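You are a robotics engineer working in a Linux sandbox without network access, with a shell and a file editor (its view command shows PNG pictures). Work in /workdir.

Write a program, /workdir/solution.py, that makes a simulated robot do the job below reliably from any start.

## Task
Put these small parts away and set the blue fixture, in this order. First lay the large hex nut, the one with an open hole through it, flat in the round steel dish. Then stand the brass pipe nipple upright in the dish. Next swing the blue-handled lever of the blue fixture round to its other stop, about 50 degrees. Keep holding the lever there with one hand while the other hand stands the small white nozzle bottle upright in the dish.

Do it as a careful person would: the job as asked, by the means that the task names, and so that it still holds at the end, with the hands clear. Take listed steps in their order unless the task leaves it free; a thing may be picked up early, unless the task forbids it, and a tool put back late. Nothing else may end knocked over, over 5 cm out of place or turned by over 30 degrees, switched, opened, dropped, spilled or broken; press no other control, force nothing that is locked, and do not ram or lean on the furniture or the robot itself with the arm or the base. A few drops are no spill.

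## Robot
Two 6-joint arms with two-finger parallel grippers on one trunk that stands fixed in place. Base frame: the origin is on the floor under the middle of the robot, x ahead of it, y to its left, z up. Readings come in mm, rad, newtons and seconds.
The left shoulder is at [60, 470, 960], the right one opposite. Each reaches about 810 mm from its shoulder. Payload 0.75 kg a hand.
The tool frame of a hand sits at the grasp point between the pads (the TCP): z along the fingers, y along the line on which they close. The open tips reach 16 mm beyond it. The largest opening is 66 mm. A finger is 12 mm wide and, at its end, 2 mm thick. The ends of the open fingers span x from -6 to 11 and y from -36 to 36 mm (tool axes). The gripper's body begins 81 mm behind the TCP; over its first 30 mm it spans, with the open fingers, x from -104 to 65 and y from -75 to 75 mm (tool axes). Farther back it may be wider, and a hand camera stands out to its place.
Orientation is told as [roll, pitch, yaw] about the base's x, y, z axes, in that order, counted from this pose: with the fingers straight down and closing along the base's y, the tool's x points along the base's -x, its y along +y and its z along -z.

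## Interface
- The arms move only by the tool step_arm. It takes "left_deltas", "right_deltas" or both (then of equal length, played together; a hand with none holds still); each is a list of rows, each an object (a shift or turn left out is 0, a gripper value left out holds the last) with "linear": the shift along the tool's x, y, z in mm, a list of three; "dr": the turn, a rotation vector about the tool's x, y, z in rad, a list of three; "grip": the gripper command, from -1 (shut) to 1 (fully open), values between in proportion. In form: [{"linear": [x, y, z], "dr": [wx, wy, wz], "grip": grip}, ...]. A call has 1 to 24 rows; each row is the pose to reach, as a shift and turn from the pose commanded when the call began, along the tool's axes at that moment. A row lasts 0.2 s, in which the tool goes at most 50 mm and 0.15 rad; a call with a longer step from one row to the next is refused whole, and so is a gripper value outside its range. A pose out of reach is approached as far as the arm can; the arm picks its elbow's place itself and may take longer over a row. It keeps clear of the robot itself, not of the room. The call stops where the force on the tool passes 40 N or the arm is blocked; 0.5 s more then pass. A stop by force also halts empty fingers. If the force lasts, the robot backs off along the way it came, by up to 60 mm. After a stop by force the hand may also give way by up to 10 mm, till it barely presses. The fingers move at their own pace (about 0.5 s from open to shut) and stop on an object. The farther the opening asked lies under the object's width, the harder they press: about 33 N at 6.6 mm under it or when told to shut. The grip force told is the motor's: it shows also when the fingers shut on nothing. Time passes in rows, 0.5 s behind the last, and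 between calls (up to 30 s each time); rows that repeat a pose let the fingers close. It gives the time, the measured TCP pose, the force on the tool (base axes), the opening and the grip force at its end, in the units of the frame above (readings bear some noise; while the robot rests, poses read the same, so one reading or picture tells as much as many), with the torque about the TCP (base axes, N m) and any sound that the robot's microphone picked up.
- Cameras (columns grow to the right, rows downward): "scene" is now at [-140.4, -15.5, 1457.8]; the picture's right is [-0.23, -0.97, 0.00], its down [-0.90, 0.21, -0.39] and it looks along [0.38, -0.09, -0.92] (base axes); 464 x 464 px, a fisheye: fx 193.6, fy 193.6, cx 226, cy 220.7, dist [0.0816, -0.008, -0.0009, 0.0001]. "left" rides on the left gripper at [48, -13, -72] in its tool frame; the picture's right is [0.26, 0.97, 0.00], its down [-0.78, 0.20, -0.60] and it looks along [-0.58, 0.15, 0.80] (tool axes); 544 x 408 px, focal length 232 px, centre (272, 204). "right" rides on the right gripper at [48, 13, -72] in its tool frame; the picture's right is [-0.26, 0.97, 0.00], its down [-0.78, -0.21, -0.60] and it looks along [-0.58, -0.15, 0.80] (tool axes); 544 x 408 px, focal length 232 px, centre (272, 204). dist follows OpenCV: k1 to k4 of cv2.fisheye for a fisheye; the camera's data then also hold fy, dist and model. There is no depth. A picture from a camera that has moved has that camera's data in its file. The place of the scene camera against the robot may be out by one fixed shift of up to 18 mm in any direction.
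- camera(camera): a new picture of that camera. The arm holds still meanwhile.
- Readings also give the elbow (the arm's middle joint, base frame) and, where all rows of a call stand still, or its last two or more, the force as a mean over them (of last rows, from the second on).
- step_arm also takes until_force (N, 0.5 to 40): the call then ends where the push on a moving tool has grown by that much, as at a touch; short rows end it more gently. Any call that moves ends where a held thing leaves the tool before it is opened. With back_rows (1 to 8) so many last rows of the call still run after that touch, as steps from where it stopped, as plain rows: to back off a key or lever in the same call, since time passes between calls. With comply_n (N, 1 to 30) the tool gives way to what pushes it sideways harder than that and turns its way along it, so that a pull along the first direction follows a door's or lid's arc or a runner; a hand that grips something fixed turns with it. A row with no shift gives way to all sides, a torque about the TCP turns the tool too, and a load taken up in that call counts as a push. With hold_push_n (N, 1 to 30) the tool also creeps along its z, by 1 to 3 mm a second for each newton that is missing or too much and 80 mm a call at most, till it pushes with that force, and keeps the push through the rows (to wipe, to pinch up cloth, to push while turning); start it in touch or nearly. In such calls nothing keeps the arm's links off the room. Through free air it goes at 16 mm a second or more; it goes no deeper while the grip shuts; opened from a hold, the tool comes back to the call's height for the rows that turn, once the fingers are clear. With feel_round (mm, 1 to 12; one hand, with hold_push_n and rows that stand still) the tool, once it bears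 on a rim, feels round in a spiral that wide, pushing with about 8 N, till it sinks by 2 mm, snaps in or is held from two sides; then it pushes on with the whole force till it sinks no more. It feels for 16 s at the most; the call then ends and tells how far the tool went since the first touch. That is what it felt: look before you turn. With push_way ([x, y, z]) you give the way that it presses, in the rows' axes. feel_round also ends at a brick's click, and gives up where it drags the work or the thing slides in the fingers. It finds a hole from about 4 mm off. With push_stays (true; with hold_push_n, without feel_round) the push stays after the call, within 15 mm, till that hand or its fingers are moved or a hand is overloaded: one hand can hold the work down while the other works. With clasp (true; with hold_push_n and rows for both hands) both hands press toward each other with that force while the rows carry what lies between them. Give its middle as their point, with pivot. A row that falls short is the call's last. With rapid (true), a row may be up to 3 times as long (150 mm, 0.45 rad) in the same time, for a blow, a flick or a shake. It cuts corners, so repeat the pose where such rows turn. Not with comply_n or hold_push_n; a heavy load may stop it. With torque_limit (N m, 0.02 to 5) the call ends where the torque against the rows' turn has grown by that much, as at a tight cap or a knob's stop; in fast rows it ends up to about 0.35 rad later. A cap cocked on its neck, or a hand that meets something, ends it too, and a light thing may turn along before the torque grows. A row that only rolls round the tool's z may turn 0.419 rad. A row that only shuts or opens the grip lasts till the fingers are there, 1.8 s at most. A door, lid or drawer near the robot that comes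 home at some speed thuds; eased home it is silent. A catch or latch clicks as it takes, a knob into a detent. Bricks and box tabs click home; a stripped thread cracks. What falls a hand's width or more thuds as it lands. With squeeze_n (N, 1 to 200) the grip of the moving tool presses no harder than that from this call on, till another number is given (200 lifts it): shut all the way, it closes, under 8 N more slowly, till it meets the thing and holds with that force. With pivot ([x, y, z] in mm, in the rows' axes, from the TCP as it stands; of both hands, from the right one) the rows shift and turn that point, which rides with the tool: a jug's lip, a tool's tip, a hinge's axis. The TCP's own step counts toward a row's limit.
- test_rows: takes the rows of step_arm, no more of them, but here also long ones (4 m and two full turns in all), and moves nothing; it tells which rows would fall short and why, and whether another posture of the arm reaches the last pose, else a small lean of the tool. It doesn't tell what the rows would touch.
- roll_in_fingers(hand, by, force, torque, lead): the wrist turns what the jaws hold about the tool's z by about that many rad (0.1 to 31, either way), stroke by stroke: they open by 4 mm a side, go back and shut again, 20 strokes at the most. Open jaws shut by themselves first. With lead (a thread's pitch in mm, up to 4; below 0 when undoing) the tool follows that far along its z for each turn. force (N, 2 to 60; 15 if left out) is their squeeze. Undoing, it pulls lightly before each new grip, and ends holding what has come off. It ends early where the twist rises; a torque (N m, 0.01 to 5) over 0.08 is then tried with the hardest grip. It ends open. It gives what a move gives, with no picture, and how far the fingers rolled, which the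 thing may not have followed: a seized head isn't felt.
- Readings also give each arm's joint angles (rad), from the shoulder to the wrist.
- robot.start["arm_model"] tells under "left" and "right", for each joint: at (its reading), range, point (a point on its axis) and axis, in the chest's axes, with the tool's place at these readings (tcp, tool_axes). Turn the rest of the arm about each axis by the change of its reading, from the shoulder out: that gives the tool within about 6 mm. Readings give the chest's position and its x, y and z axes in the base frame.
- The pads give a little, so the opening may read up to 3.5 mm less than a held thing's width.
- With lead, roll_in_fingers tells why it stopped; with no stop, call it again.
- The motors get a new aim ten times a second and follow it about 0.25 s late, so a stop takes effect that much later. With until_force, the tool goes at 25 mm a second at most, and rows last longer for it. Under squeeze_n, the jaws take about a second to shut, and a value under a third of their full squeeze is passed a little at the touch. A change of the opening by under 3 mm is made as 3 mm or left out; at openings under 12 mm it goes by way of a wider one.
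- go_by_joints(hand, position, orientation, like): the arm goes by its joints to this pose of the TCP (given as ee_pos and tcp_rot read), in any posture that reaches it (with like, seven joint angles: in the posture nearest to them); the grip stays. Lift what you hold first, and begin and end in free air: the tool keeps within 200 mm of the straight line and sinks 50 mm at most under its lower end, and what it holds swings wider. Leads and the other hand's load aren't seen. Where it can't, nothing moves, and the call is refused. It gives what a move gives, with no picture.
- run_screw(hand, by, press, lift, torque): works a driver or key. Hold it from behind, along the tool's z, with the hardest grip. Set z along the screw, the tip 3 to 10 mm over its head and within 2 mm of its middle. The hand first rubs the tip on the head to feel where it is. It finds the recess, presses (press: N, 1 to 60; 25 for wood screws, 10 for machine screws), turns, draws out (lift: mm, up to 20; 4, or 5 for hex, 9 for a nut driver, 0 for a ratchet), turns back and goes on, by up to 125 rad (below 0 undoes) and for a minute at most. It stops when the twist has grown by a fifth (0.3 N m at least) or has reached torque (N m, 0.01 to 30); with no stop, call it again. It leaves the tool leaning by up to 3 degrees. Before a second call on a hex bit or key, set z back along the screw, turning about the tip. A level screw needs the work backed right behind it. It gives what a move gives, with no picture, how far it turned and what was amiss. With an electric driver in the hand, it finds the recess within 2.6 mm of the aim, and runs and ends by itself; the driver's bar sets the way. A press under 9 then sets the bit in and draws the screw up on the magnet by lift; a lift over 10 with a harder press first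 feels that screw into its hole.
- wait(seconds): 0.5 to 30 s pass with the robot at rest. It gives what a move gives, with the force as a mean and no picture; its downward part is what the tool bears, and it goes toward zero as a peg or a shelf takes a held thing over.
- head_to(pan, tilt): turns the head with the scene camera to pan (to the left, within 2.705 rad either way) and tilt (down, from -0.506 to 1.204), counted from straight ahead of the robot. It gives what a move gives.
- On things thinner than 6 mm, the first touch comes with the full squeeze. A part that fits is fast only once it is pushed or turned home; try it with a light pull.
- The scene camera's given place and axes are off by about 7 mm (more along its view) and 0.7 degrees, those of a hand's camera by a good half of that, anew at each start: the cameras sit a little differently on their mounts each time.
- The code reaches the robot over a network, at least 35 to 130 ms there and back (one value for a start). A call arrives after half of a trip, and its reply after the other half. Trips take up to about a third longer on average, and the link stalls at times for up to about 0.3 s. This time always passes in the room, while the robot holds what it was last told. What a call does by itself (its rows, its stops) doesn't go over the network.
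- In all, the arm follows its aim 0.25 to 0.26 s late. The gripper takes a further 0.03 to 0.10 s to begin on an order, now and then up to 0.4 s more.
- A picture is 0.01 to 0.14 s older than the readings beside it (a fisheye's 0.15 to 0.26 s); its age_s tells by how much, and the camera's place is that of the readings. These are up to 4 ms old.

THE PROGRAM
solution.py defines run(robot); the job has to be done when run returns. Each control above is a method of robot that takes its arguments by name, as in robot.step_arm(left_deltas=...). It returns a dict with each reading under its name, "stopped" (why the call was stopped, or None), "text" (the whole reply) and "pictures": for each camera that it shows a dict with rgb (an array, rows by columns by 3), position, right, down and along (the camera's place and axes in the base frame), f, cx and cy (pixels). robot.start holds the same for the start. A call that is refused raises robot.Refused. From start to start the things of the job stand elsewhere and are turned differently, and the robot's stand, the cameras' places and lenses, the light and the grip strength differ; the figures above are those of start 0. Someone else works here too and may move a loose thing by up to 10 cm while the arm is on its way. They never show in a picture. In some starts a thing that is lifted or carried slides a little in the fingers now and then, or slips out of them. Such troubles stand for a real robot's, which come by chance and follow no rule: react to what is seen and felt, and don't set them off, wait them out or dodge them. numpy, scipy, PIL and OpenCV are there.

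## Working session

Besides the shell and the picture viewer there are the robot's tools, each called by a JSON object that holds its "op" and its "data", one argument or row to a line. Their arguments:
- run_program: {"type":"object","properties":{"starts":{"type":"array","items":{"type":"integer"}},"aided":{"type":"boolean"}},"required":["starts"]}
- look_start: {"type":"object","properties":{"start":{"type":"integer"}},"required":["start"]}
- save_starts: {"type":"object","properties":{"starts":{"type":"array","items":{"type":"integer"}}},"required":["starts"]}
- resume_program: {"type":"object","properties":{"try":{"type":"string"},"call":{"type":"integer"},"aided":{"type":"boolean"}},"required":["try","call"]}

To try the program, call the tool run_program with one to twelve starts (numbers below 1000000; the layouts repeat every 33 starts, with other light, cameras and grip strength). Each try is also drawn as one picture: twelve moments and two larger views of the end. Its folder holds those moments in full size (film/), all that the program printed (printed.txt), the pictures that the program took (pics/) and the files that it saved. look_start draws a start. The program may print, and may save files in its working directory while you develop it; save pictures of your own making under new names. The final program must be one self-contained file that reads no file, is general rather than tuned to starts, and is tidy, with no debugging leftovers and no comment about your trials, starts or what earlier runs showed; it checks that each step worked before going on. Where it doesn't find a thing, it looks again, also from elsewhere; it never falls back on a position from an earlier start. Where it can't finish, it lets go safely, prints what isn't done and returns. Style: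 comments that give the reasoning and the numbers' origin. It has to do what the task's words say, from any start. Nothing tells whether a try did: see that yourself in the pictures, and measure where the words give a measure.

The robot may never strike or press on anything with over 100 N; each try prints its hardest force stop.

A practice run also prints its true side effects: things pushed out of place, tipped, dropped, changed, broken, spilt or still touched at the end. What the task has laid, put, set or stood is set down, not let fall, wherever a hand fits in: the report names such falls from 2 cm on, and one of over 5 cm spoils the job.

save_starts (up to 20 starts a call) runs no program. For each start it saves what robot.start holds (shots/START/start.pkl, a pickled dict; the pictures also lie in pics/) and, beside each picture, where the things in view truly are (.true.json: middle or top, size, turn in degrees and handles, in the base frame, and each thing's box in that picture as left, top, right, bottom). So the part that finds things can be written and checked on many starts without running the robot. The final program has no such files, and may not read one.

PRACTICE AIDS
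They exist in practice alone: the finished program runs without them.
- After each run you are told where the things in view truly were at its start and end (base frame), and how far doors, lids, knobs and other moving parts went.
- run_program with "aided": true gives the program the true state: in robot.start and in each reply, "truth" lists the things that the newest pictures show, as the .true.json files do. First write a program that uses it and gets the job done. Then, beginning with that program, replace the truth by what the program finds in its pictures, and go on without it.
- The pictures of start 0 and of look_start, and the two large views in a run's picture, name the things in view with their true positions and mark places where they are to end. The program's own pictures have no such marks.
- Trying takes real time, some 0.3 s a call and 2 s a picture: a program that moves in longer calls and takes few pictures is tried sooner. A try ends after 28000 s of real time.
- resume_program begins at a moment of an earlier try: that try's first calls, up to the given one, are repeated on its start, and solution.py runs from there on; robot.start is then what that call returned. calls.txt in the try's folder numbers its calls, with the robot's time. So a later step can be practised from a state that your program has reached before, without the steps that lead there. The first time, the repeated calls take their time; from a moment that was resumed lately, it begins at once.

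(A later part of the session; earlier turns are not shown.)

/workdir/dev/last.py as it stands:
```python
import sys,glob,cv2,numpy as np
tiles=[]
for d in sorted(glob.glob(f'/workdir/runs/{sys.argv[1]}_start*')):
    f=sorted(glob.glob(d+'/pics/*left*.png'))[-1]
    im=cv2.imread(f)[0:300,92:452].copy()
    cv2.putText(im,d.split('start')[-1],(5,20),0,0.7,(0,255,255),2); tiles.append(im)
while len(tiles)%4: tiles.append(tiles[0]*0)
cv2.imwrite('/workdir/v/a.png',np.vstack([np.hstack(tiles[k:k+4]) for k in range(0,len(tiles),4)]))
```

View /workdir/v/a.png

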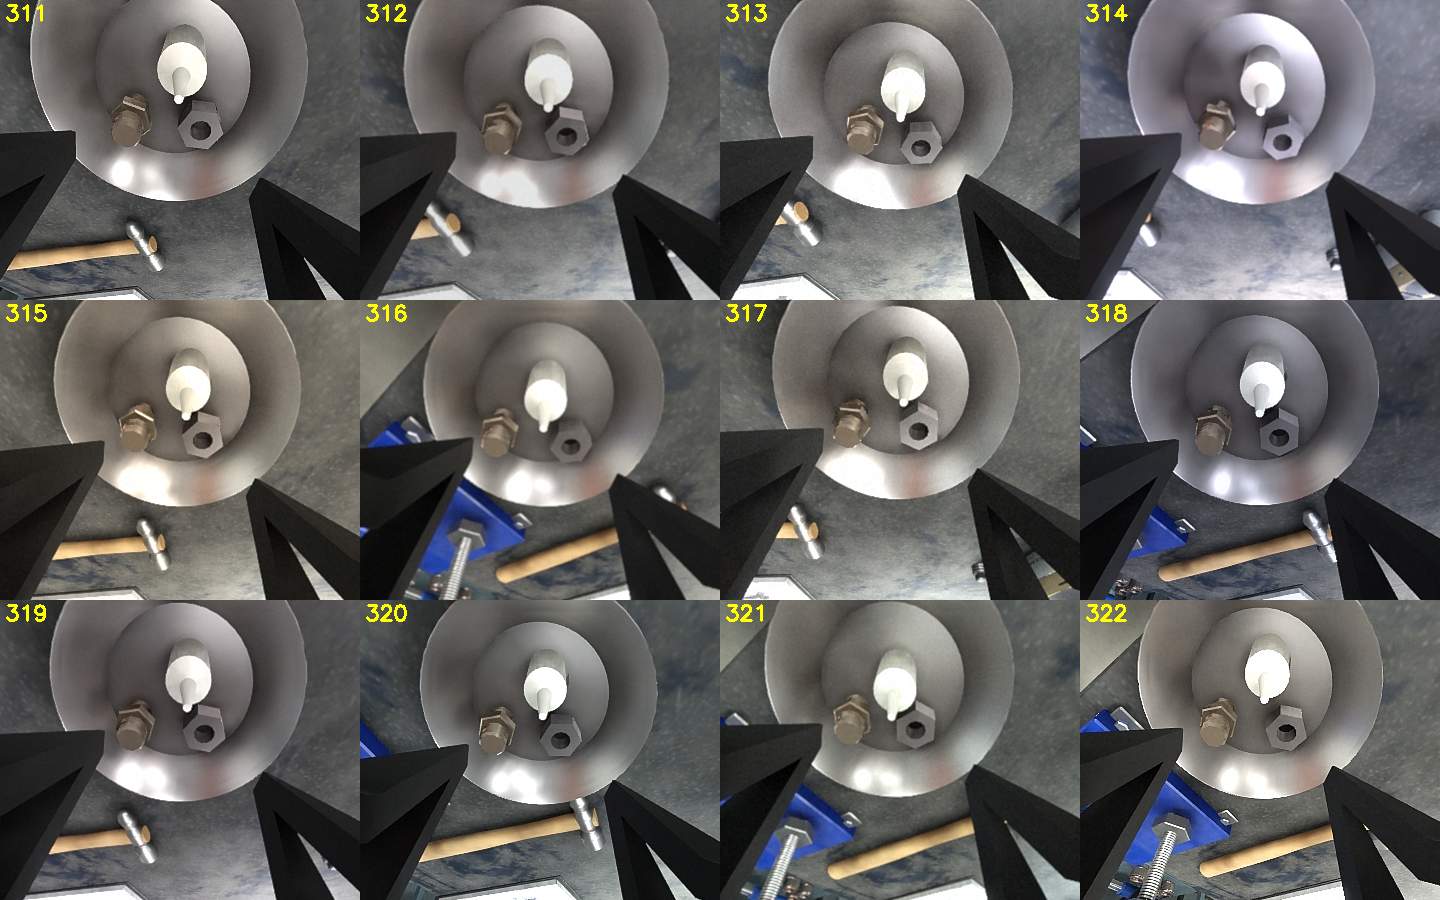

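{"op": "run_program", "data": {
  "starts": [323,324,325,326,327,328,329,330,331,332,333,334],
  "aided": false
}}

```text
start 323: the program ran to its end; ended at 223 s after 129 calls; force stops 0; side effects: none; picture: runs/023_start323/film.png
truly, at the start (base frame, mm): heavy hex nut middle [619.0, 300.0, 888.0], turned 42.0 degrees; steel sorting dish middle [373.0, 253.0, 901.0], turned -55.0 degrees; brass pipe nipple middle [547.0, 377.0, 903.0], turned 80.0 degrees; blue holding fixture swing arm middle [527.0, -408.0, 896.0], turned to 0.0 degrees (shut 0.0, open 50.0); thread lock bottle middle [340.0, -150.0, 1002.0], turned 90.0 degrees; hammer middle [565.0, 30.0, 896.0], turned 94.0 degrees
truly, at the end (base frame, mm): heavy hex nut middle [400.0, 261.0, 892.0], turned 44.0 degrees; steel sorting dish middle [373.0, 253.0, 901.0], turned -55.0 degrees; brass pipe nipple middle [370.0, 216.0, 907.0], turned 66.0 degrees; blue holding fixture swing arm middle [553.0, -347.0, 896.0], turned to 50.0 degrees (shut 0.0, open 50.0); thread lock bottle middle [345.0, 271.0, 921.0], turned 83.0 degrees; hammer middle [565.0, 30.0, 896.0], turned 94.0 degrees; pipe plug middle [654.0, 441.0, 894.0], turned -10.0 degrees; impact driver middle [604.0, 551.0, 1031.0], turned -22.0 degrees; battery pack middle [613.0, 547.0, 901.0], turned -22.0 degrees; small combination spanner middle [820.0, -49.0, 899.0], turned 110.0 degrees
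truly, parts that move: blue holding fixture swing arm turns from 0 (shut) to 50 (open) degrees: 0 at the start, 0 to 50 on the way, 50 at the end; impact driver trigger slides from 0 (shut) to 6 (open) mm: -0 at the start, -0 to -0 on the way, -0 at the end; impact driver socket turns from 0 (shut) to 360 (open) degrees: 0 at the start, 0 to 0 on the way, 0 at the end; impact driver battery catch turns from 0 (shut) to 12 (open) degrees: -0 at the start, -0 to -0 on the way, -0 at the end
The nut, the nipple and the bottle are in the dish, and the lever is at its other stop.

start 324: the program ran to its end; ended at 241 s after 142 calls; force stops 1, the hardest at 40 N; side effects: none; picture: runs/023_start324/film.png
truly, at the start (base frame, mm): heavy hex nut middle [610.0, 473.0, 888.0], turned -159.0 degrees; steel sorting dish middle [373.0, 206.0, 901.0], turned -29.0 degrees; brass pipe nipple middle [711.0, 512.0, 903.0], turned 178.0 degrees; blue holding fixture swing arm middle [527.0, -308.0, 896.0], turned to 0.0 degrees (shut 0.0, open 50.0); thread lock bottle middle [340.0, -50.0, 1002.0], turned 90.0 degrees; hammer middle [565.0, 130.0, 896.0], turned 94.0 degrees
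truly, at the end (base frame, mm): heavy hex nut middle [404.0, 216.0, 892.0], turned 158.0 degrees; steel sorting dish middle [373.0, 206.0, 901.0], turned -29.0 degrees; brass pipe nipple middle [368.0, 176.0, 907.0], turned 167.0 degrees; blue holding fixture swing arm middle [553.0, -247.0, 896.0], turned to 50.0 degrees (shut 0.0, open 50.0); thread lock bottle middle [352.0, 225.0, 921.0], turned 109.0 degrees; hammer middle [565.0, 130.0, 896.0], turned 94.0 degrees; small combination spanner middle [820.0, 51.0, 899.0], turned 110.0 degrees
truly, parts that move: blue holding fixture swing arm turns from 0 (shut) to 50 (open) degrees: 0 at the start, 0 to 50 on the way, 50 at the end; impact driver socket turns from 0 (shut) to 360 (open) degrees: 0 at the start, 0 to 0 on the way, 0 at the end; impact driver trigger slides from 0 (shut) to 6 (open) mm: -0 at the start, -0 to -0 on the way, -0 at the end; impact driver battery catch turns from 0 (shut) to 12 (open) degrees: -0 at the start, -0 to -0 on the way, -0 at the end
The nut, the nipple and the bottle are in the dish, and the lever is at its other stop.

start 325: the program ran to its end; ended at 256 s after 142 calls; force stops 0; side effects: none; picture: runs/023_start325/film.png
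truly, at the start (base frame, mm): heavy hex nut middle [647.0, 339.0, 888.0], turned -150.0 degrees; steel sorting dish middle [375.0, 116.0, 901.0], turned -23.0 degrees; brass pipe nipple middle [750.0, 402.0, 903.0], turned 71.0 degrees; blue holding fixture swing arm middle [527.0, -458.0, 896.0], turned to 0.0 degrees (shut 0.0, open 50.0); thread lock bottle middle [340.0, -200.0, 1002.0], turned 90.0 degrees; impact driver middle [604.0, 501.0, 1031.0], turned -22.0 degrees; impact driver socket middle [681.0, 470.0, 1105.0], turned to 0.0 degrees (shut 0.0, open 360.0); battery pack middle [613.0, 497.0, 901.0], turned -22.0 degrees; pipe plug middle [654.0, 391.0, 894.0], turned -10.0 degrees; hammer middle [565.0, -20.0, 896.0], turned 94.0 degrees
truly, at the end (base frame, mm): heavy hex nut middle [407.0, 122.0, 892.0], turned 150.0 degrees; steel sorting dish middle [375.0, 116.0, 901.0], turned -23.0 degrees; brass pipe nipple middle [366.0, 86.0, 907.0], turned 57.0 degrees; blue holding fixture swing arm middle [553.0, -397.0, 896.0], turned to 50.0 degrees (shut 0.0, open 50.0); thread lock bottle middle [363.0, 136.0, 921.0], turned 28.0 degrees; hammer middle [565.0, -20.0, 896.0], turned 94.0 degrees; small combination spanner middle [820.0, -99.0, 899.0], turned 110.0 degrees; impact driver middle [604.0, 501.0, 1031.0], turned -22.0 degrees
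truly, parts that move: blue holding fixture swing arm turns from 0 (shut) to 50 (open) degrees: 0 at the start, 0 to 50 on the way, 50 at the end; impact driver socket turns from 0 (shut) to 360 (open) degrees: 0 at the start, 0 to 0 on the way, 0 at the end; impact driver trigger slides from 0 (shut) to 6 (open) mm: -0 at the start, -0 to -0 on the way, -0 at the end; impact driver battery catch turns from 0 (shut) to 12 (open) degrees: -0 at the start, -0 to -0 on the way, -0 at the end
The nut, the nipple and the bottle are in the dish, and the lever is at its other stop.

start 326: the program ran to its end; ended at 213 s after 132 calls; force stops 1, the hardest at 40 N; side effects: none; picture: runs/023_start326/film.png
truly, at the start (base frame, mm): heavy hex nut middle [564.0, 405.0, 888.0], turned 134.0 degrees; steel sorting dish middle [354.0, 263.0, 901.0], turned -81.0 degrees; brass pipe nipple middle [631.0, 393.0, 903.0], turned -146.0 degrees; blue holding fixture swing arm middle [527.0, -308.0, 896.0], turned to 0.0 degrees (shut 0.0, open 50.0); thread lock bottle middle [340.0, -50.0, 1002.0], turned 90.0 degrees; hammer middle [565.0, 130.0, 896.0], turned 94.0 degrees
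truly, at the end (base frame, mm): heavy hex nut middle [382.0, 273.0, 892.0], turned 98.0 degrees; steel sorting dish middle [354.0, 263.0, 901.0], turned -81.0 degrees; brass pipe nipple middle [354.0, 227.0, 907.0], turned -160.0 degrees; blue holding fixture swing arm middle [553.0, -247.0, 896.0], turned to 50.0 degrees (shut 0.0, open 50.0); thread lock bottle middle [331.0, 278.0, 921.0], turned 113.0 degrees; hammer middle [565.0, 130.0, 896.0], turned 94.0 degrees; small combination spanner middle [820.0, 51.0, 899.0], turned 110.0 degrees; pipe plug middle [654.0, 541.0, 894.0], turned -10.0 degrees; build record pad middle [870.0, 50.0, 888.0], turned 98.0 degrees
truly, parts that move: blue holding fixture swing arm turns from 0 (shut) to 50 (open) degrees: 0 at the start, 0 to 50 on the way, 50 at the end; impact driver trigger slides from 0 (shut) to 6 (open) mm: -0 at the start, -0 to -0 on the way, -0 at the end; impact driver socket turns from 0 (shut) to 360 (open) degrees: 0 at the start, 0 to 0 on the way, 0 at the end; impact driver battery catch turns from 0 (shut) to 12 (open) degrees: -0 at the start, -0 to -0 on the way, -0 at the end
The nut, the nipple and the bottle are in the dish, and the lever is at its other stop.

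start 327: the program ran to its end; ended at 234 s after 132 calls; force stops 0; side effects: none; picture: runs/023_start327/film.png
truly, at the start (base frame, mm): heavy hex nut middle [654.0, 360.0, 888.0], turned -109.0 degrees; steel sorting dish middle [461.0, 371.0, 901.0], turned 0.0 degrees; brass pipe nipple middle [754.0, 431.0, 903.0], turned 168.0 degrees; blue holding fixture swing arm middle [527.0, -358.0, 896.0], turned to 0.0 degrees (shut 0.0, open 50.0); thread lock bottle middle [340.0, -100.0, 1002.0], turned 90.0 degrees; impact driver middle [604.0, 601.0, 1031.0], turned -22.0 degrees; battery pack middle [613.0, 597.0, 901.0], turned -22.0 degrees
truly, at the end (base frame, mm): heavy hex nut middle [486.0, 392.0, 892.0], turned -115.0 degrees; steel sorting dish middle [461.0, 370.0, 901.0], turned 0.0 degrees; brass pipe nipple middle [470.0, 341.0, 907.0], turned -153.0 degrees; blue holding fixture swing arm middle [553.0, -297.0, 896.0], turned to 50.0 degrees (shut 0.0, open 50.0); thread lock bottle middle [433.0, 378.0, 921.0], turned 107.0 degrees; hammer middle [565.0, 80.0, 896.0], turned 94.0 degrees; pipe plug middle [654.0, 491.0, 894.0], turned -10.0 degrees; impact driver middle [604.0, 601.0, 1031.0], turned -22.0 degrees; battery pack middle [613.0, 597.0, 901.0], turned -22.0 degrees; impact driver socket middle [681.0, 570.0, 1105.0], turned to 0.0 degrees (shut 0.0, open 360.0); small combination spanner middle [820.0, 1.0, 899.0], turned 110.0 degrees; build record pad middle [870.0, 0.0, 888.0], turned 98.0 degrees
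truly, parts that move: blue holding fixture swing arm turns from 0 (shut) to 50 (open) degrees: 0 at the start, 0 to 50 on the way, 50 at the end; impact driver socket turns from 0 (shut) to 360 (open) degrees: 0 at the start, 0 to 0 on the way, 0 at the end; impact driver trigger slides from 0 (shut) to 6 (open) mm: -0 at the start, -0 to -0 on the way, -0 at the end; impact driver battery catch turns from 0 (shut) to 12 (open) degrees: -0 at the start, -0 to -0 on the way, -0 at the end
The nut, the nipple and the bottle are in the dish, and the lever is at its other stop.

start 328: the program ran to its end; ended at 230 s after 137 calls; force stops 6, the hardest at 40 N; side effects: none; picture: runs/023_start328/film.png
truly, at the start (base frame, mm): heavy hex nut middle [475.0, 366.0, 888.0], turned -158.0 degrees; steel sorting dish middle [371.0, 206.0, 901.0], turned 87.0 degrees; brass pipe nipple middle [819.0, 389.0, 903.0], turned 172.0 degrees; blue holding fixture swing arm middle [527.0, -408.0, 896.0], turned to 0.0 degrees (shut 0.0, open 50.0); thread lock bottle middle [340.0, -150.0, 1002.0], turned 90.0 degrees; hammer middle [565.0, 30.0, 896.0], turned 94.0 degrees
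truly, at the end (base frame, mm): heavy hex nut middle [399.0, 216.0, 892.0], turned 172.0 degrees; steel sorting dish middle [371.0, 206.0, 901.0], turned 87.0 degrees; brass pipe nipple middle [366.0, 175.0, 907.0], turned -133.0 degrees; blue holding fixture swing arm middle [553.0, -347.0, 896.0], turned to 50.0 degrees (shut 0.0, open 50.0); thread lock bottle middle [351.0, 218.0, 921.0], turned 86.0 degrees; hammer middle [565.0, 30.0, 896.0], turned 94.0 degrees; pipe plug middle [654.0, 441.0, 894.0], turned -10.0 degrees; impact driver middle [604.0, 551.0, 1031.0], turned -22.0 degrees; small combination spanner middle [820.0, -49.0, 899.0], turned 110.0 degrees; battery pack middle [613.0, 547.0, 901.0], turned -22.0 degrees; impact driver socket middle [681.0, 520.0, 1105.0], turned to 0.0 degrees (shut 0.0, open 360.0)
truly, parts that move: blue holding fixture swing arm turns from 0 (shut) to 50 (open) degrees: 0 at the start, 0 to 50 on the way, 50 at the end; impact driver socket turns from 0 (shut) to 360 (open) degrees: 0 at the start, 0 to 0 on the way, 0 at the end; impact driver trigger slides from 0 (shut) to 6 (open) mm: -0 at the start, -0 to -0 on the way, -0 at the end; impact driver battery catch turns from 0 (shut) to 12 (open) degrees: -0 at the start, -0 to -0 on the way, -0 at the end
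The nut, the nipple and the bottle are in the dish, and the lever is at its other stop.

start 329: the program ran to its end; ended at 236 s after 147 calls; force stops 1, the hardest at 40 N; side effects: none; picture: runs/023_start329/film.png
truly, at the start (base frame, mm): heavy hex nut middle [631.0, 465.0, 888.0], turned -59.0 degrees; steel sorting dish middle [367.0, 210.0, 901.0], turned 44.0 degrees; brass pipe nipple middle [551.0, 420.0, 903.0], turned 155.0 degrees; blue holding fixture swing arm middle [527.0, -308.0, 896.0], turned to 0.0 degrees (shut 0.0, open 50.0); thread lock bottle middle [340.0, -50.0, 1002.0], turned 90.0 degrees; hammer middle [565.0, 130.0, 896.0], turned 94.0 degrees
truly, at the end (base frame, mm): heavy hex nut middle [397.0, 219.0, 892.0], turned -87.0 degrees; steel sorting dish middle [367.0, 210.0, 901.0], turned 44.0 degrees; brass pipe nipple middle [365.0, 176.0, 907.0], turned 137.0 degrees; blue holding fixture swing arm middle [553.0, -247.0, 896.0], turned to 50.0 degrees (shut 0.0, open 50.0); thread lock bottle middle [345.0, 231.0, 921.0], turned 109.0 degrees; hammer middle [565.0, 130.0, 896.0], turned 94.0 degrees; small combination spanner middle [820.0, 51.0, 899.0], turned 110.0 degrees
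truly, parts that move: blue holding fixture swing arm turns from 0 (shut) to 50 (open) degrees: 0 at the start, 0 to 50 on the way, 50 at the end; impact driver trigger slides from 0 (shut) to 6 (open) mm: -0 at the start, -0 to -0 on the way, -0 at the end; impact driver socket turns from 0 (shut) to 360 (open) degrees: 0 at the start, 0 to 0 on the way, 0 at the end; impact driver battery catch turns from 0 (shut) to 12 (open) degrees: -0 at the start, -0 to -0 on the way, -0 at the end
The nut, the nipple and the bottle are in the dish, and the lever is at its other stop.

start 330: the program ran to its end; ended at 220 s after 131 calls; force stops 0; side effects: none; picture: runs/023_start330/film.png
truly, at the start (base frame, mm): heavy hex nut middle [629.0, 281.0, 888.0], turned -23.0 degrees; steel sorting dish middle [374.0, 110.0, 901.0], turned -120.0 degrees; brass pipe nipple middle [576.0, 388.0, 903.0], turned -74.0 degrees; blue holding fixture swing arm middle [527.0, -408.0, 896.0], turned to 0.0 degrees (shut 0.0, open 50.0); thread lock bottle middle [340.0, -150.0, 1002.0], turned 90.0 degrees; impact driver middle [604.0, 551.0, 1031.0], turned -22.0 degrees; battery pack middle [613.0, 547.0, 901.0], turned -22.0 degrees; impact driver socket middle [681.0, 520.0, 1105.0], turned to 0.0 degrees (shut 0.0, open 360.0)
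truly, at the end (base frame, mm): heavy hex nut middle [405.0, 114.0, 892.0], turned -16.0 degrees; steel sorting dish middle [374.0, 110.0, 901.0], turned -120.0 degrees; brass pipe nipple middle [370.0, 81.0, 907.0], turned -97.0 degrees; blue holding fixture swing arm middle [553.0, -347.0, 896.0], turned to 50.0 degrees (shut 0.0, open 50.0); thread lock bottle middle [357.0, 133.0, 921.0], turned 138.0 degrees; hammer middle [565.0, 30.0, 896.0], turned 94.0 degrees; small combination spanner middle [820.0, -49.0, 899.0], turned 110.0 degrees; build record pad middle [870.0, -50.0, 888.0], turned 98.0 degrees
truly, parts that move: blue holding fixture swing arm turns from 0 (shut) to 50 (open) degrees: 0 at the start, 0 to 50 on the way, 50 at the end; impact driver socket turns from 0 (shut) to 360 (open) degrees: 0 at the start, 0 to 0 on the way, 0 at the end; impact driver trigger slides from 0 (shut) to 6 (open) mm: -0 at the start, -0 to -0 on the way, -0 at the end; impact driver battery catch turns from 0 (shut) to 12 (open) degrees: -0 at the start, -0 to -0 on the way, -0 at the end
The nut, the nipple and the bottle are in the dish, and the lever is at its other stop.

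start 331: the program ran to its end; ended at 248 s after 144 calls; force stops 0; side effects: none; picture: runs/023_start331/film.png
truly, at the start (base frame, mm): heavy hex nut middle [559.0, 392.0, 888.0], turned -6.0 degrees; steel sorting dish middle [361.0, 27.0, 901.0], turned -114.0 degrees; blue holding fixture swing arm middle [527.0, -458.0, 896.0], turned to 0.0 degrees (shut 0.0, open 50.0); thread lock bottle middle [340.0, -200.0, 1002.0], turned 90.0 degrees; impact driver middle [604.0, 501.0, 1031.0], turned -22.0 degrees; gearbox housing middle [577.0, 917.0, 1226.0], turned 90.0 degrees; battery pack middle [613.0, 497.0, 901.0], turned -22.0 degrees
truly, at the end (base frame, mm): heavy hex nut middle [394.0, 28.0, 892.0], turned -38.0 degrees; steel sorting dish middle [361.0, 27.0, 901.0], turned -114.0 degrees; brass pipe nipple middle [350.0, 1.0, 907.0], turned 152.0 degrees; blue holding fixture swing arm middle [553.0, -397.0, 896.0], turned to 50.0 degrees (shut 0.0, open 50.0); thread lock bottle middle [346.0, 53.0, 921.0], turned 26.0 degrees; hammer middle [565.0, -20.0, 896.0], turned 94.0 degrees; small combination spanner middle [820.0, -99.0, 899.0], turned 110.0 degrees
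truly, parts that move: blue holding fixture swing arm turns from 0 (shut) to 50 (open) degrees: 0 at the start, 0 to 50 on the way, 50 at the end; impact driver socket turns from 0 (shut) to 360 (open) degrees: 0 at the start, 0 to 0 on the way, 0 at the end; impact driver trigger slides from 0 (shut) to 6 (open) mm: -0 at the start, -0 to -0 on the way, -0 at the end; impact driver battery catch turns from 0 (shut) to 12 (open) degrees: -0 at the start, -0 to -0 on the way, -0 at the end
The nut, the nipple and the bottle are in the dish, and the lever is at its other stop.

start 332: the program ran to its end; ended at 228 s after 141 calls; force stops 0; side effects: none; picture: runs/023_start332/film.png
truly, at the start (base frame, mm): heavy hex nut middle [682.0, 413.0, 888.0], turned -103.0 degrees; steel sorting dish middle [385.0, 279.0, 901.0], turned -77.0 degrees; blue holding fixture swing arm middle [527.0, -358.0, 896.0], turned to 0.0 degrees (shut 0.0, open 50.0); thread lock bottle middle [340.0, -100.0, 1002.0], turned 90.0 degrees; impact driver middle [604.0, 601.0, 1031.0], turned -22.0 degrees; gearbox housing middle [577.0, 1017.0, 1226.0], turned 90.0 degrees; battery pack middle [613.0, 597.0, 901.0], turned -22.0 degrees
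truly, at the end (base frame, mm): heavy hex nut middle [413.0, 295.0, 892.0], turned -131.0 degrees; steel sorting dish middle [385.0, 279.0, 901.0], turned -77.0 degrees; brass pipe nipple middle [389.0, 248.0, 907.0], turned 86.0 degrees; blue holding fixture swing arm middle [553.0, -297.0, 896.0], turned to 50.0 degrees (shut 0.0, open 50.0); thread lock bottle middle [360.0, 293.0, 921.0], turned 151.0 degrees; hammer middle [565.0, 80.0, 896.0], turned 94.0 degrees; impact driver middle [604.0, 601.0, 1031.0], turned -22.0 degrees; battery pack middle [613.0, 597.0, 901.0], turned -22.0 degrees; small combination spanner middle [820.0, 1.0, 899.0], turned 110.0 degrees
truly, parts that move: blue holding fixture swing arm turns from 0 (shut) to 50 (open) degrees: 0 at the start, 0 to 50 on the way, 50 at the end; impact driver trigger slides from 0 (shut) to 6 (open) mm: -0 at the start, -0 to -0 on the way, -0 at the end; impact driver socket turns from 0 (shut) to 360 (open) degrees: 0 at the start, 0 to 0 on the way, 0 at the end; impact driver battery catch turns from 0 (shut) to 12 (open) degrees: -0 at the start, -0 to -0 on the way, -0 at the end
The nut, the nipple and the bottle are in the dish, and the lever is at its other stop.

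start 333: the program ran to its end; ended at 255 s after 147 calls; force stops 0; side effects: none; picture: runs/023_start333/film.png
truly, at the start (base frame, mm): heavy hex nut middle [668.0, 322.0, 888.0], turned -28.0 degrees; steel sorting dish middle [361.0, 181.0, 901.0], turned 114.0 degrees; brass pipe nipple middle [667.0, 262.0, 903.0], turned -16.0 degrees; blue holding fixture swing arm middle [527.0, -458.0, 896.0], turned to 0.0 degrees (shut 0.0, open 50.0); thread lock bottle middle [340.0, -200.0, 1002.0], turned 90.0 degrees; impact driver middle [604.0, 501.0, 1031.0], turned -22.0 degrees; battery pack middle [613.0, 497.0, 901.0], turned -22.0 degrees; gearbox housing middle [577.0, 917.0, 1226.0], turned 90.0 degrees; impact driver socket middle [681.0, 470.0, 1105.0], turned to 0.0 degrees (shut 0.0, open 360.0); hammer middle [565.0, -20.0, 896.0], turned 94.0 degrees
truly, at the end (base frame, mm): heavy hex nut middle [392.0, 190.0, 892.0], turned -12.0 degrees; steel sorting dish middle [361.0, 181.0, 901.0], turned 114.0 degrees; brass pipe nipple middle [359.0, 153.0, 907.0], turned -33.0 degrees; blue holding fixture swing arm middle [553.0, -397.0, 896.0], turned to 50.0 degrees (shut 0.0, open 50.0); thread lock bottle middle [345.0, 196.0, 921.0], turned 52.0 degrees; hammer middle [565.0, -20.0, 896.0], turned 94.0 degrees; pipe plug middle [654.0, 391.0, 894.0], turned -10.0 degrees; impact driver middle [604.0, 501.0, 1031.0], turned -22.0 degrees; small combination spanner middle [820.0, -99.0, 899.0], turned 110.0 degrees; battery pack middle [613.0, 497.0, 901.0], turned -22.0 degrees; impact driver socket middle [681.0, 470.0, 1105.0], turned to 0.0 degrees (shut 0.0, open 360.0)
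truly, parts that move: blue holding fixture swing arm turns from 0 (shut) to 50 (open) degrees: 0 at the start, 0 to 50 on the way, 50 at the end; impact driver socket turns from 0 (shut) to 360 (open) degrees: 0 at the start, 0 to 0 on the way, 0 at the end; impact driver trigger slides from 0 (shut) to 6 (open) mm: -0 at the start, -0 to -0 on the way, -0 at the end; impact driver battery catch turns from 0 (shut) to 12 (open) degrees: -0 at the start, -0 to -0 on the way, -0 at the end
The nut, the nipple and the bottle are in the dish, and the lever is at its other stop.

start 334: the program ran to its end; ended at 215 s after 131 calls; force stops 1, the hardest at 40 N; side effects: none; picture: runs/023_start334/film.png
truly, at the start (base frame, mm): heavy hex nut middle [539.0, 354.0, 888.0], turned 138.0 degrees; steel sorting dish middle [391.0, 417.0, 901.0], turned -14.0 degrees; blue holding fixture swing arm middle [527.0, -308.0, 896.0], turned to 0.0 degrees (shut 0.0, open 50.0); thread lock bottle middle [340.0, -50.0, 1002.0], turned 90.0 degrees; impact driver middle [604.0, 651.0, 1031.0], turned -22.0 degrees; battery pack middle [613.0, 647.0, 901.0], turned -22.0 degrees
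truly, at the end (base frame, mm): heavy hex nut middle [411.0, 442.0, 892.0], turned -171.0 degrees; steel sorting dish middle [391.0, 417.0, 901.0], turned -14.0 degrees; brass pipe nipple middle [405.0, 389.0, 907.0], turned 121.0 degrees; blue holding fixture swing arm middle [553.0, -247.0, 896.0], turned to 50.0 degrees (shut 0.0, open 50.0); thread lock bottle middle [363.0, 422.0, 921.0], turned 141.0 degrees; hammer middle [565.0, 130.0, 896.0], turned 94.0 degrees; impact driver middle [604.0, 651.0, 1031.0], turned -22.0 degrees; pipe plug middle [654.0, 541.0, 894.0], turned -10.0 degrees; battery pack middle [613.0, 647.0, 901.0], turned -22.0 degrees; small combination spanner middle [820.0, 51.0, 899.0], turned 110.0 degrees; build record pad middle [870.0, 50.0, 888.0], turned 98.0 degrees
truly, parts that move: blue holding fixture swing arm turns from 0 (shut) to 50 (open) degrees: 0 at the start, 0 to 50 on the way, 50 at the end; impact driver trigger slides from 0 (shut) to 6 (open) mm: -0 at the start, -0 to -0 on the way, -0 at the end; impact driver socket turns from 0 (shut) to 360 (open) degrees: 0 at the start, 0 to 0 on the way, 0 at the end; impact driver battery catch turns from 0 (shut) to 12 (open) degrees: -0 at the start, -0 to -0 on the way, -0 at the end
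The nut, the nipple and the bottle are in the dish, and the lever is at its other stop.
```

{"op": "run_program", "data": {
  "starts": [335,336,337,338,339,340,341,342,343],
  "aided": false
}}

```text
start 335: the program ran to its end; ended at 225 s after 132 calls; force stops 0; side effects: none; picture: runs/024_start335/film.png
truly, at the start (base frame, mm): heavy hex nut middle [521.0, 286.0, 888.0], turned 71.0 degrees; steel sorting dish middle [369.0, 350.0, 901.0], turned -23.0 degrees; brass pipe nipple middle [774.0, 426.0, 903.0], turned -177.0 degrees; blue holding fixture swing arm middle [527.0, -358.0, 896.0], turned to 0.0 degrees (shut 0.0, open 50.0); thread lock bottle middle [340.0, -100.0, 1002.0], turned 90.0 degrees; hammer middle [565.0, 80.0, 896.0], turned 94.0 degrees
truly, at the end (base frame, mm): heavy hex nut middle [392.0, 366.0, 892.0], turned 133.0 degrees; steel sorting dish middle [369.0, 350.0, 901.0], turned -23.0 degrees; brass pipe nipple middle [374.0, 313.0, 907.0], turned -162.0 degrees; blue holding fixture swing arm middle [553.0, -297.0, 896.0], turned to 50.0 degrees (shut 0.0, open 50.0); thread lock bottle middle [340.0, 360.0, 921.0], turned 165.0 degrees; hammer middle [565.0, 80.0, 896.0], turned 94.0 degrees; impact driver middle [604.0, 601.0, 1031.0], turned -22.0 degrees; battery pack middle [613.0, 597.0, 901.0], turned -22.0 degrees; impact driver socket middle [681.0, 570.0, 1105.0], turned to 0.0 degrees (shut 0.0, open 360.0); small combination spanner middle [820.0, 1.0, 899.0], turned 110.0 degrees; build record pad middle [870.0, 0.0, 888.0], turned 98.0 degrees
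truly, parts that move: blue holding fixture swing arm turns from 0 (shut) to 50 (open) degrees: 0 at the start, 0 to 50 on the way, 50 at the end; impact driver trigger slides from 0 (shut) to 6 (open) mm: -0 at the start, -0 to -0 on the way, -0 at the end; impact driver socket turns from 0 (shut) to 360 (open) degrees: 0 at the start, 0 to 0 on the way, 0 at the end; impact driver battery catch turns from 0 (shut) to 12 (open) degrees: -0 at the start, -0 to -0 on the way, -0 at the end
The nut, the nipple and the bottle are in the dish, and the lever is at its other stop.

start 336: the program ran to its end; ended at 225 s after 129 calls; force stops 0; side effects: none; picture: runs/024_start336/film.png
truly, at the start (base frame, mm): heavy hex nut middle [743.0, 416.0, 888.0], turned 154.0 degrees; steel sorting dish middle [406.0, 365.0, 901.0], turned -162.0 degrees; brass pipe nipple middle [747.0, 334.0, 903.0], turned 100.0 degrees; blue holding fixture swing arm middle [527.0, -358.0, 896.0], turned to 0.0 degrees (shut 0.0, open 50.0); thread lock bottle middle [340.0, -100.0, 1002.0], turned 90.0 degrees; impact driver middle [604.0, 601.0, 1031.0], turned -22.0 degrees; battery pack middle [613.0, 597.0, 901.0], turned -22.0 degrees; impact driver socket middle [681.0, 570.0, 1105.0], turned to 0.0 degrees (shut 0.0, open 360.0)
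truly, at the end (base frame, mm): heavy hex nut middle [433.0, 388.0, 892.0], turned -162.0 degrees; steel sorting dish middle [406.0, 365.0, 901.0], turned -162.0 degrees; brass pipe nipple middle [415.0, 331.0, 907.0], turned 39.0 degrees; blue holding fixture swing arm middle [553.0, -297.0, 896.0], turned to 50.0 degrees (shut 0.0, open 50.0); thread lock bottle middle [378.0, 375.0, 921.0], turned 164.0 degrees; hammer middle [565.0, 80.0, 896.0], turned 94.0 degrees; impact driver middle [604.0, 601.0, 1031.0], turned -22.0 degrees; battery pack middle [613.0, 597.0, 901.0], turned -22.0 degrees; impact driver socket middle [681.0, 570.0, 1105.0], turned to 0.0 degrees (shut 0.0, open 360.0); small combination spanner middle [820.0, 1.0, 899.0], turned 110.0 degrees; build record pad middle [870.0, 0.0, 888.0], turned 98.0 degrees
truly, parts that move: blue holding fixture swing arm turns from 0 (shut) to 50 (open) degrees: 0 at the start, 0 to 50 on the way, 50 at the end; impact driver socket turns from 0 (shut) to 360 (open) degrees: 0 at the start, 0 to 0 on the way, 0 at the end; impact driver trigger slides from 0 (shut) to 6 (open) mm: -0 at the start, -0 to -0 on the way, -0 at the end; impact driver battery catch turns from 0 (shut) to 12 (open) degrees: -0 at the start, -0 to -0 on the way, -0 at the end
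The nut, the nipple and the bottle are in the dish, and the lever is at its other stop.

start 337: the program ran to its end; ended at 251 s after 141 calls; force stops 0; side effects: none; picture: runs/024_start337/film.png
truly, at the start (base frame, mm): heavy hex nut middle [525.0, 343.0, 888.0], turned -152.0 degrees; steel sorting dish middle [359.0, 91.0, 901.0], turned -170.0 degrees; brass pipe nipple middle [726.0, 346.0, 903.0], turned -73.0 degrees; blue holding fixture swing arm middle [527.0, -458.0, 896.0], turned to 0.0 degrees (shut 0.0, open 50.0); thread lock bottle middle [340.0, -200.0, 1002.0], turned 90.0 degrees; impact driver middle [604.0, 501.0, 1031.0], turned -22.0 degrees; impact driver socket middle [681.0, 470.0, 1105.0], turned to 0.0 degrees (shut 0.0, open 360.0); battery pack middle [613.0, 497.0, 901.0], turned -22.0 degrees; pipe plug middle [654.0, 391.0, 894.0], turned -10.0 degrees
truly, at the end (base frame, mm): heavy hex nut middle [387.0, 95.0, 892.0], turned -144.0 degrees; steel sorting dish middle [359.0, 91.0, 901.0], turned -170.0 degrees; brass pipe nipple middle [348.0, 60.0, 907.0], turned -175.0 degrees; blue holding fixture swing arm middle [553.0, -397.0, 896.0], turned to 50.0 degrees (shut 0.0, open 50.0); thread lock bottle middle [341.0, 116.0, 921.0], turned 31.0 degrees; hammer middle [565.0, -20.0, 896.0], turned 94.0 degrees; small combination spanner middle [820.0, -99.0, 899.0], turned 110.0 degrees
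truly, parts that move: blue holding fixture swing arm turns from 0 (shut) to 50 (open) degrees: 0 at the start, 0 to 50 on the way, 50 at the end; impact driver socket turns from 0 (shut) to 360 (open) degrees: 0 at the start, 0 to 0 on the way, 0 at the end; impact driver trigger slides from 0 (shut) to 6 (open) mm: -0 at the start, -0 to -0 on the way, -0 at the end; impact driver battery catch turns from 0 (shut) to 12 (open) degrees: -0 at the start, -0 to -0 on the way, -0 at the end
The nut, the nipple and the bottle are in the dish, and the lever is at its other stop.

start 338: the program ran to its end; ended at 259 s after 143 calls; force stops 0; side effects: none; picture: runs/024_start338/film.png
truly, at the start (base frame, mm): heavy hex nut middle [508.0, 270.0, 888.0], turned 27.0 degrees; steel sorting dish middle [351.0, 220.0, 901.0], turned 168.0 degrees; brass pipe nipple middle [750.0, 387.0, 903.0], turned 174.0 degrees; blue holding fixture swing arm middle [527.0, -458.0, 896.0], turned to 0.0 degrees (shut 0.0, open 50.0); thread lock bottle middle [340.0, -200.0, 1002.0], turned 90.0 degrees; hammer middle [565.0, -20.0, 896.0], turned 94.0 degrees
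truly, at the end (base frame, mm): heavy hex nut middle [379.0, 230.0, 892.0], turned -7.0 degrees; steel sorting dish middle [351.0, 220.0, 901.0], turned 168.0 degrees; brass pipe nipple middle [349.0, 190.0, 907.0], turned 165.0 degrees; blue holding fixture swing arm middle [553.0, -397.0, 896.0], turned to 50.0 degrees (shut 0.0, open 50.0); thread lock bottle middle [328.0, 239.0, 921.0], turned 44.0 degrees; hammer middle [565.0, -20.0, 896.0], turned 94.0 degrees; impact driver middle [604.0, 501.0, 1031.0], turned -22.0 degrees; pipe plug middle [654.0, 391.0, 894.0], turned -10.0 degrees; battery pack middle [613.0, 497.0, 901.0], turned -22.0 degrees; small combination spanner middle [820.0, -99.0, 899.0], turned 110.0 degrees
truly, parts that move: blue holding fixture swing arm turns from 0 (shut) to 50 (open) degrees: 0 at the start, 0 to 50 on the way, 50 at the end; impact driver socket turns from 0 (shut) to 360 (open) degrees: 0 at the start, 0 to 0 on the way, 0 at the end; impact driver trigger slides from 0 (shut) to 6 (open) mm: -0 at the start, -0 to -0 on the way, -0 at the end; impact driver battery catch turns from 0 (shut) to 12 (open) degrees: -0 at the start, -0 to -0 on the way, -0 at the end
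The nut, the nipple and the bottle are in the dish, and the lever is at its other stop.

start 339: the program ran to its end; ended at 215 s after 128 calls; force stops 0; side effects: none; picture: runs/024_start339/film.png
truly, at the start (base frame, mm): heavy hex nut middle [640.0, 375.0, 888.0], turned 153.0 degrees; steel sorting dish middle [377.0, 272.0, 901.0], turned -166.0 degrees; brass pipe nipple middle [558.0, 461.0, 903.0], turned -110.0 degrees; blue holding fixture swing arm middle [527.0, -358.0, 896.0], turned to 0.0 degrees (shut 0.0, open 50.0); thread lock bottle middle [340.0, -100.0, 1002.0], turned 90.0 degrees; impact driver middle [604.0, 601.0, 1031.0], turned -22.0 degrees; battery pack middle [613.0, 597.0, 901.0], turned -22.0 degrees; impact driver socket middle [681.0, 570.0, 1105.0], turned to 0.0 degrees (shut 0.0, open 360.0)
truly, at the end (base frame, mm): heavy hex nut middle [404.0, 287.0, 892.0], turned 108.0 degrees; steel sorting dish middle [377.0, 272.0, 901.0], turned -166.0 degrees; brass pipe nipple middle [379.0, 241.0, 907.0], turned -141.0 degrees; blue holding fixture swing arm middle [553.0, -297.0, 896.0], turned to 50.0 degrees (shut 0.0, open 50.0); thread lock bottle middle [352.0, 287.0, 921.0], turned 145.0 degrees; hammer middle [565.0, 80.0, 896.0], turned 94.0 degrees; impact driver middle [604.0, 601.0, 1031.0], turned -22.0 degrees; battery pack middle [613.0, 597.0, 901.0], turned -22.0 degrees; small combination spanner middle [820.0, 1.0, 899.0], turned 110.0 degrees; impact driver socket middle [681.0, 570.0, 1105.0], turned to 0.0 degrees (shut 0.0, open 360.0)
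truly, parts that move: blue holding fixture swing arm turns from 0 (shut) to 50 (open) degrees: 0 at the start, 0 to 50 on the way, 50 at the end; impact driver socket turns from 0 (shut) to 360 (open) degrees: 0 at the start, 0 to 0 on the way, 0 at the end; impact driver trigger slides from 0 (shut) to 6 (open) mm: -0 at the start, -0 to -0 on the way, -0 at the end; impact driver battery catch turns from 0 (shut) to 12 (open) degrees: -0 at the start, -0 to -0 on the way, -0 at the end
The nut, the nipple and the bottle are in the dish, and the lever is at its other stop.

start 340: the program ran to its end; ended at 224 s after 129 calls; force stops 0; side effects: none; picture: runs/024_start340/film.png
truly, at the start (base frame, mm): heavy hex nut middle [515.0, 305.0, 888.0], turned 95.0 degrees; steel sorting dish middle [365.0, 242.0, 901.0], turned 16.0 degrees; brass pipe nipple middle [574.0, 461.0, 903.0], turned -96.0 degrees; blue holding fixture swing arm middle [527.0, -358.0, 896.0], turned to 0.0 degrees (shut 0.0, open 50.0); thread lock bottle middle [340.0, -100.0, 1002.0], turned 90.0 degrees; hammer middle [565.0, 80.0, 896.0], turned 94.0 degrees
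truly, at the end (base frame, mm): heavy hex nut middle [391.0, 252.0, 892.0], turned 133.0 degrees; steel sorting dish middle [365.0, 242.0, 901.0], turned 16.0 degrees; brass pipe nipple middle [360.0, 206.0, 907.0], turned 170.0 degrees; blue holding fixture swing arm middle [553.0, -297.0, 896.0], turned to 50.0 degrees (shut 0.0, open 50.0); thread lock bottle middle [342.0, 257.0, 921.0], turned 145.0 degrees; hammer middle [565.0, 80.0, 896.0], turned 94.0 degrees; pipe plug middle [654.0, 491.0, 894.0], turned -10.0 degrees; small combination spanner middle [820.0, 1.0, 899.0], turned 110.0 degrees; impact driver middle [604.0, 601.0, 1031.0], turned -22.0 degrees
truly, parts that move: blue holding fixture swing arm turns from 0 (shut) to 50 (open) degrees: 0 at the start, 0 to 50 on the way, 50 at the end; impact driver trigger slides from 0 (shut) to 6 (open) mm: -0 at the start, -0 to -0 on the way, -0 at the end; impact driver socket turns from 0 (shut) to 360 (open) degrees: 0 at the start, 0 to 0 on the way, 0 at the end; impact driver battery catch turns from 0 (shut) to 12 (open) degrees: -0 at the start, -0 to -0 on the way, -0 at the end
The nut, the nipple and the bottle are in the dish, and the lever is at its other stop.

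start 341: the program ran to its end; ended at 247 s after 146 calls; force stops 0; side effects: none; picture: runs/024_start341/film.png
truly, at the start (base frame, mm): heavy hex nut middle [563.0, 384.0, 888.0], turned -125.0 degrees; steel sorting dish middle [365.0, 101.0, 901.0], turned -92.0 degrees; brass pipe nipple middle [741.0, 315.0, 903.0], turned -10.0 degrees; blue holding fixture swing arm middle [527.0, -408.0, 896.0], turned to 0.0 degrees (shut 0.0, open 50.0); thread lock bottle middle [340.0, -150.0, 1002.0], turned 90.0 degrees; hammer middle [565.0, 30.0, 896.0], turned 94.0 degrees
truly, at the end (base frame, mm): heavy hex nut middle [394.0, 105.0, 892.0], turned -68.0 degrees; steel sorting dish middle [365.0, 101.0, 901.0], turned -92.0 degrees; brass pipe nipple middle [354.0, 67.0, 907.0], turned -114.0 degrees; blue holding fixture swing arm middle [553.0, -347.0, 896.0], turned to 50.0 degrees (shut 0.0, open 50.0); thread lock bottle middle [346.0, 123.0, 921.0], turned 138.0 degrees; hammer middle [565.0, 30.0, 896.0], turned 94.0 degrees; small combination spanner middle [820.0, -49.0, 899.0], turned 110.0 degrees
truly, parts that move: blue holding fixture swing arm turns from 0 (shut) to 50 (open) degrees: 0 at the start, 0 to 50 on the way, 50 at the end; impact driver socket turns from 0 (shut) to 360 (open) degrees: 0 at the start, 0 to 0 on the way, 0 at the end; impact driver trigger slides from 0 (shut) to 6 (open) mm: -0 at the start, -0 to -0 on the way, -0 at the end; impact driver battery catch turns from 0 (shut) to 12 (open) degrees: -0 at the start, -0 to -0 on the way, -0 at the end
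The nut, the nipple and the bottle are in the dish, and the lever is at its other stop.

start 342: the program ran to its end; ended at 265 s after 149 calls; force stops 0; side effects: none; picture: runs/024_start342/film.png
truly, at the start (base frame, mm): heavy hex nut middle [706.0, 205.0, 888.0], turned -166.0 degrees; steel sorting dish middle [473.0, 253.0, 901.0], turned 99.0 degrees; brass pipe nipple middle [774.0, 453.0, 903.0], turned -76.0 degrees; blue holding fixture swing arm middle [527.0, -458.0, 896.0], turned to 0.0 degrees (shut 0.0, open 50.0); thread lock bottle middle [340.0, -200.0, 1002.0], turned 90.0 degrees; impact driver middle [604.0, 501.0, 1031.0], turned -22.0 degrees; gearbox housing middle [577.0, 917.0, 1226.0], turned 90.0 degrees; battery pack middle [613.0, 497.0, 901.0], turned -22.0 degrees; hammer middle [565.0, -20.0, 896.0], turned 94.0 degrees; impact driver socket middle [681.0, 470.0, 1105.0], turned to 0.0 degrees (shut 0.0, open 360.0)
truly, at the end (base frame, mm): heavy hex nut middle [502.0, 270.0, 892.0], turned -112.0 degrees; steel sorting dish middle [473.0, 253.0, 901.0], turned 99.0 degrees; brass pipe nipple middle [472.0, 221.0, 907.0], turned -104.0 degrees; blue holding fixture swing arm middle [553.0, -397.0, 896.0], turned to 50.0 degrees (shut 0.0, open 50.0); thread lock bottle middle [455.0, 263.0, 921.0], turned 65.0 degrees; hammer middle [565.0, -20.0, 896.0], turned 94.0 degrees; impact driver middle [604.0, 501.0, 1031.0], turned -22.0 degrees; battery pack middle [613.0, 497.0, 901.0], turned -22.0 degrees; impact driver socket middle [681.0, 470.0, 1105.0], turned to 0.0 degrees (shut 0.0, open 360.0); small combination spanner middle [820.0, -99.0, 899.0], turned 110.0 degrees
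truly, parts that move: blue holding fixture swing arm turns from 0 (shut) to 50 (open) degrees: 0 at the start, 0 to 50 on the way, 50 at the end; impact driver socket turns from 0 (shut) to 360 (open) degrees: 0 at the start, 0 to 0 on the way, 0 at the end; impact driver trigger slides from 0 (shut) to 6 (open) mm: -0 at the start, -0 to -0 on the way, -0 at the end; impact driver battery catch turns from 0 (shut) to 12 (open) degrees: -0 at the start, -0 to -0 on the way, -0 at the end
The nut, the nipple and the bottle are in the dish, and the lever is at its other stop.

start 343: the program ran to its end; ended at 253 s after 146 calls; force stops 0; side effects: none; picture: runs/024_start343/film.png
truly, at the start (base frame, mm): heavy hex nut middle [543.0, 348.0, 888.0], turned 27.0 degrees; steel sorting dish middle [377.0, 177.0, 901.0], turned 6.0 degrees; brass pipe nipple middle [797.0, 445.0, 903.0], turned -109.0 degrees; blue holding fixture swing arm middle [527.0, -308.0, 896.0], turned to 0.0 degrees (shut 0.0, open 50.0); thread lock bottle middle [340.0, -50.0, 1002.0], turned 90.0 degrees; hammer middle [565.0, 130.0, 896.0], turned 94.0 degrees
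truly, at the end (base frame, mm): heavy hex nut middle [403.0, 184.0, 892.0], turned 34.0 degrees; steel sorting dish middle [377.0, 177.0, 901.0], turned 6.0 degrees; brass pipe nipple middle [361.0, 163.0, 907.0], turned -126.0 degrees; blue holding fixture swing arm middle [553.0, -247.0, 896.0], turned to 50.0 degrees (shut 0.0, open 50.0); thread lock bottle middle [365.0, 210.0, 921.0], turned 92.0 degrees; hammer middle [565.0, 130.0, 896.0], turned 94.0 degrees; small combination spanner middle [820.0, 51.0, 899.0], turned 110.0 degrees
truly, parts that move: blue holding fixture swing arm turns from 0 (shut) to 50 (open) degrees: 0 at the start, 0 to 50 on the way, 50 at the end; impact driver socket turns from 0 (shut) to 360 (open) degrees: 0 at the start, 0 to 0 on the way, 0 at the end; impact driver trigger slides from 0 (shut) to 6 (open) mm: -0 at the start, -0 to -0 on the way, -0 at the end; impact driver battery catch turns from 0 (shut) to 12 (open) degrees: -0 at the start, -0 to -0 on the way, -0 at the end
The nut, the nipple and the bottle are in the dish, and the lever is at its other stop.
```

```bash
cd /workdir && python3 dev/last.py 023 && cp v/a.png v/b.png && python3 dev/last.py 024; for d in runs/02[234]_*; do cmp -s $d/solution.py solution.py || echo differs $d; echo -n "$(basename $d):$(ls $d/pics/*left.png | wc -l) "; done; echo
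```

```text
022_start311:37 022_start312:41 022_start313:34 022_start314:34 022_start315:34 022_start316:34 022_start317:34 022_start318:34 022_start319:39 022_start320:38 022_start321:43 022_start322:34 023_start323:34 023_start324:37 023_start325:38 023_start326:34 023_start327:34 023_start328:34 023_start329:40 023_start330:34 023_start331:38 023_start332:38 023_start333:39 023_start334:34 024_start335:34 024_start336:34 024_start337:38 024_start338:38 024_start339:34 024_start340:34 024_start341:39 024_start342:40 024_start343:38 
```

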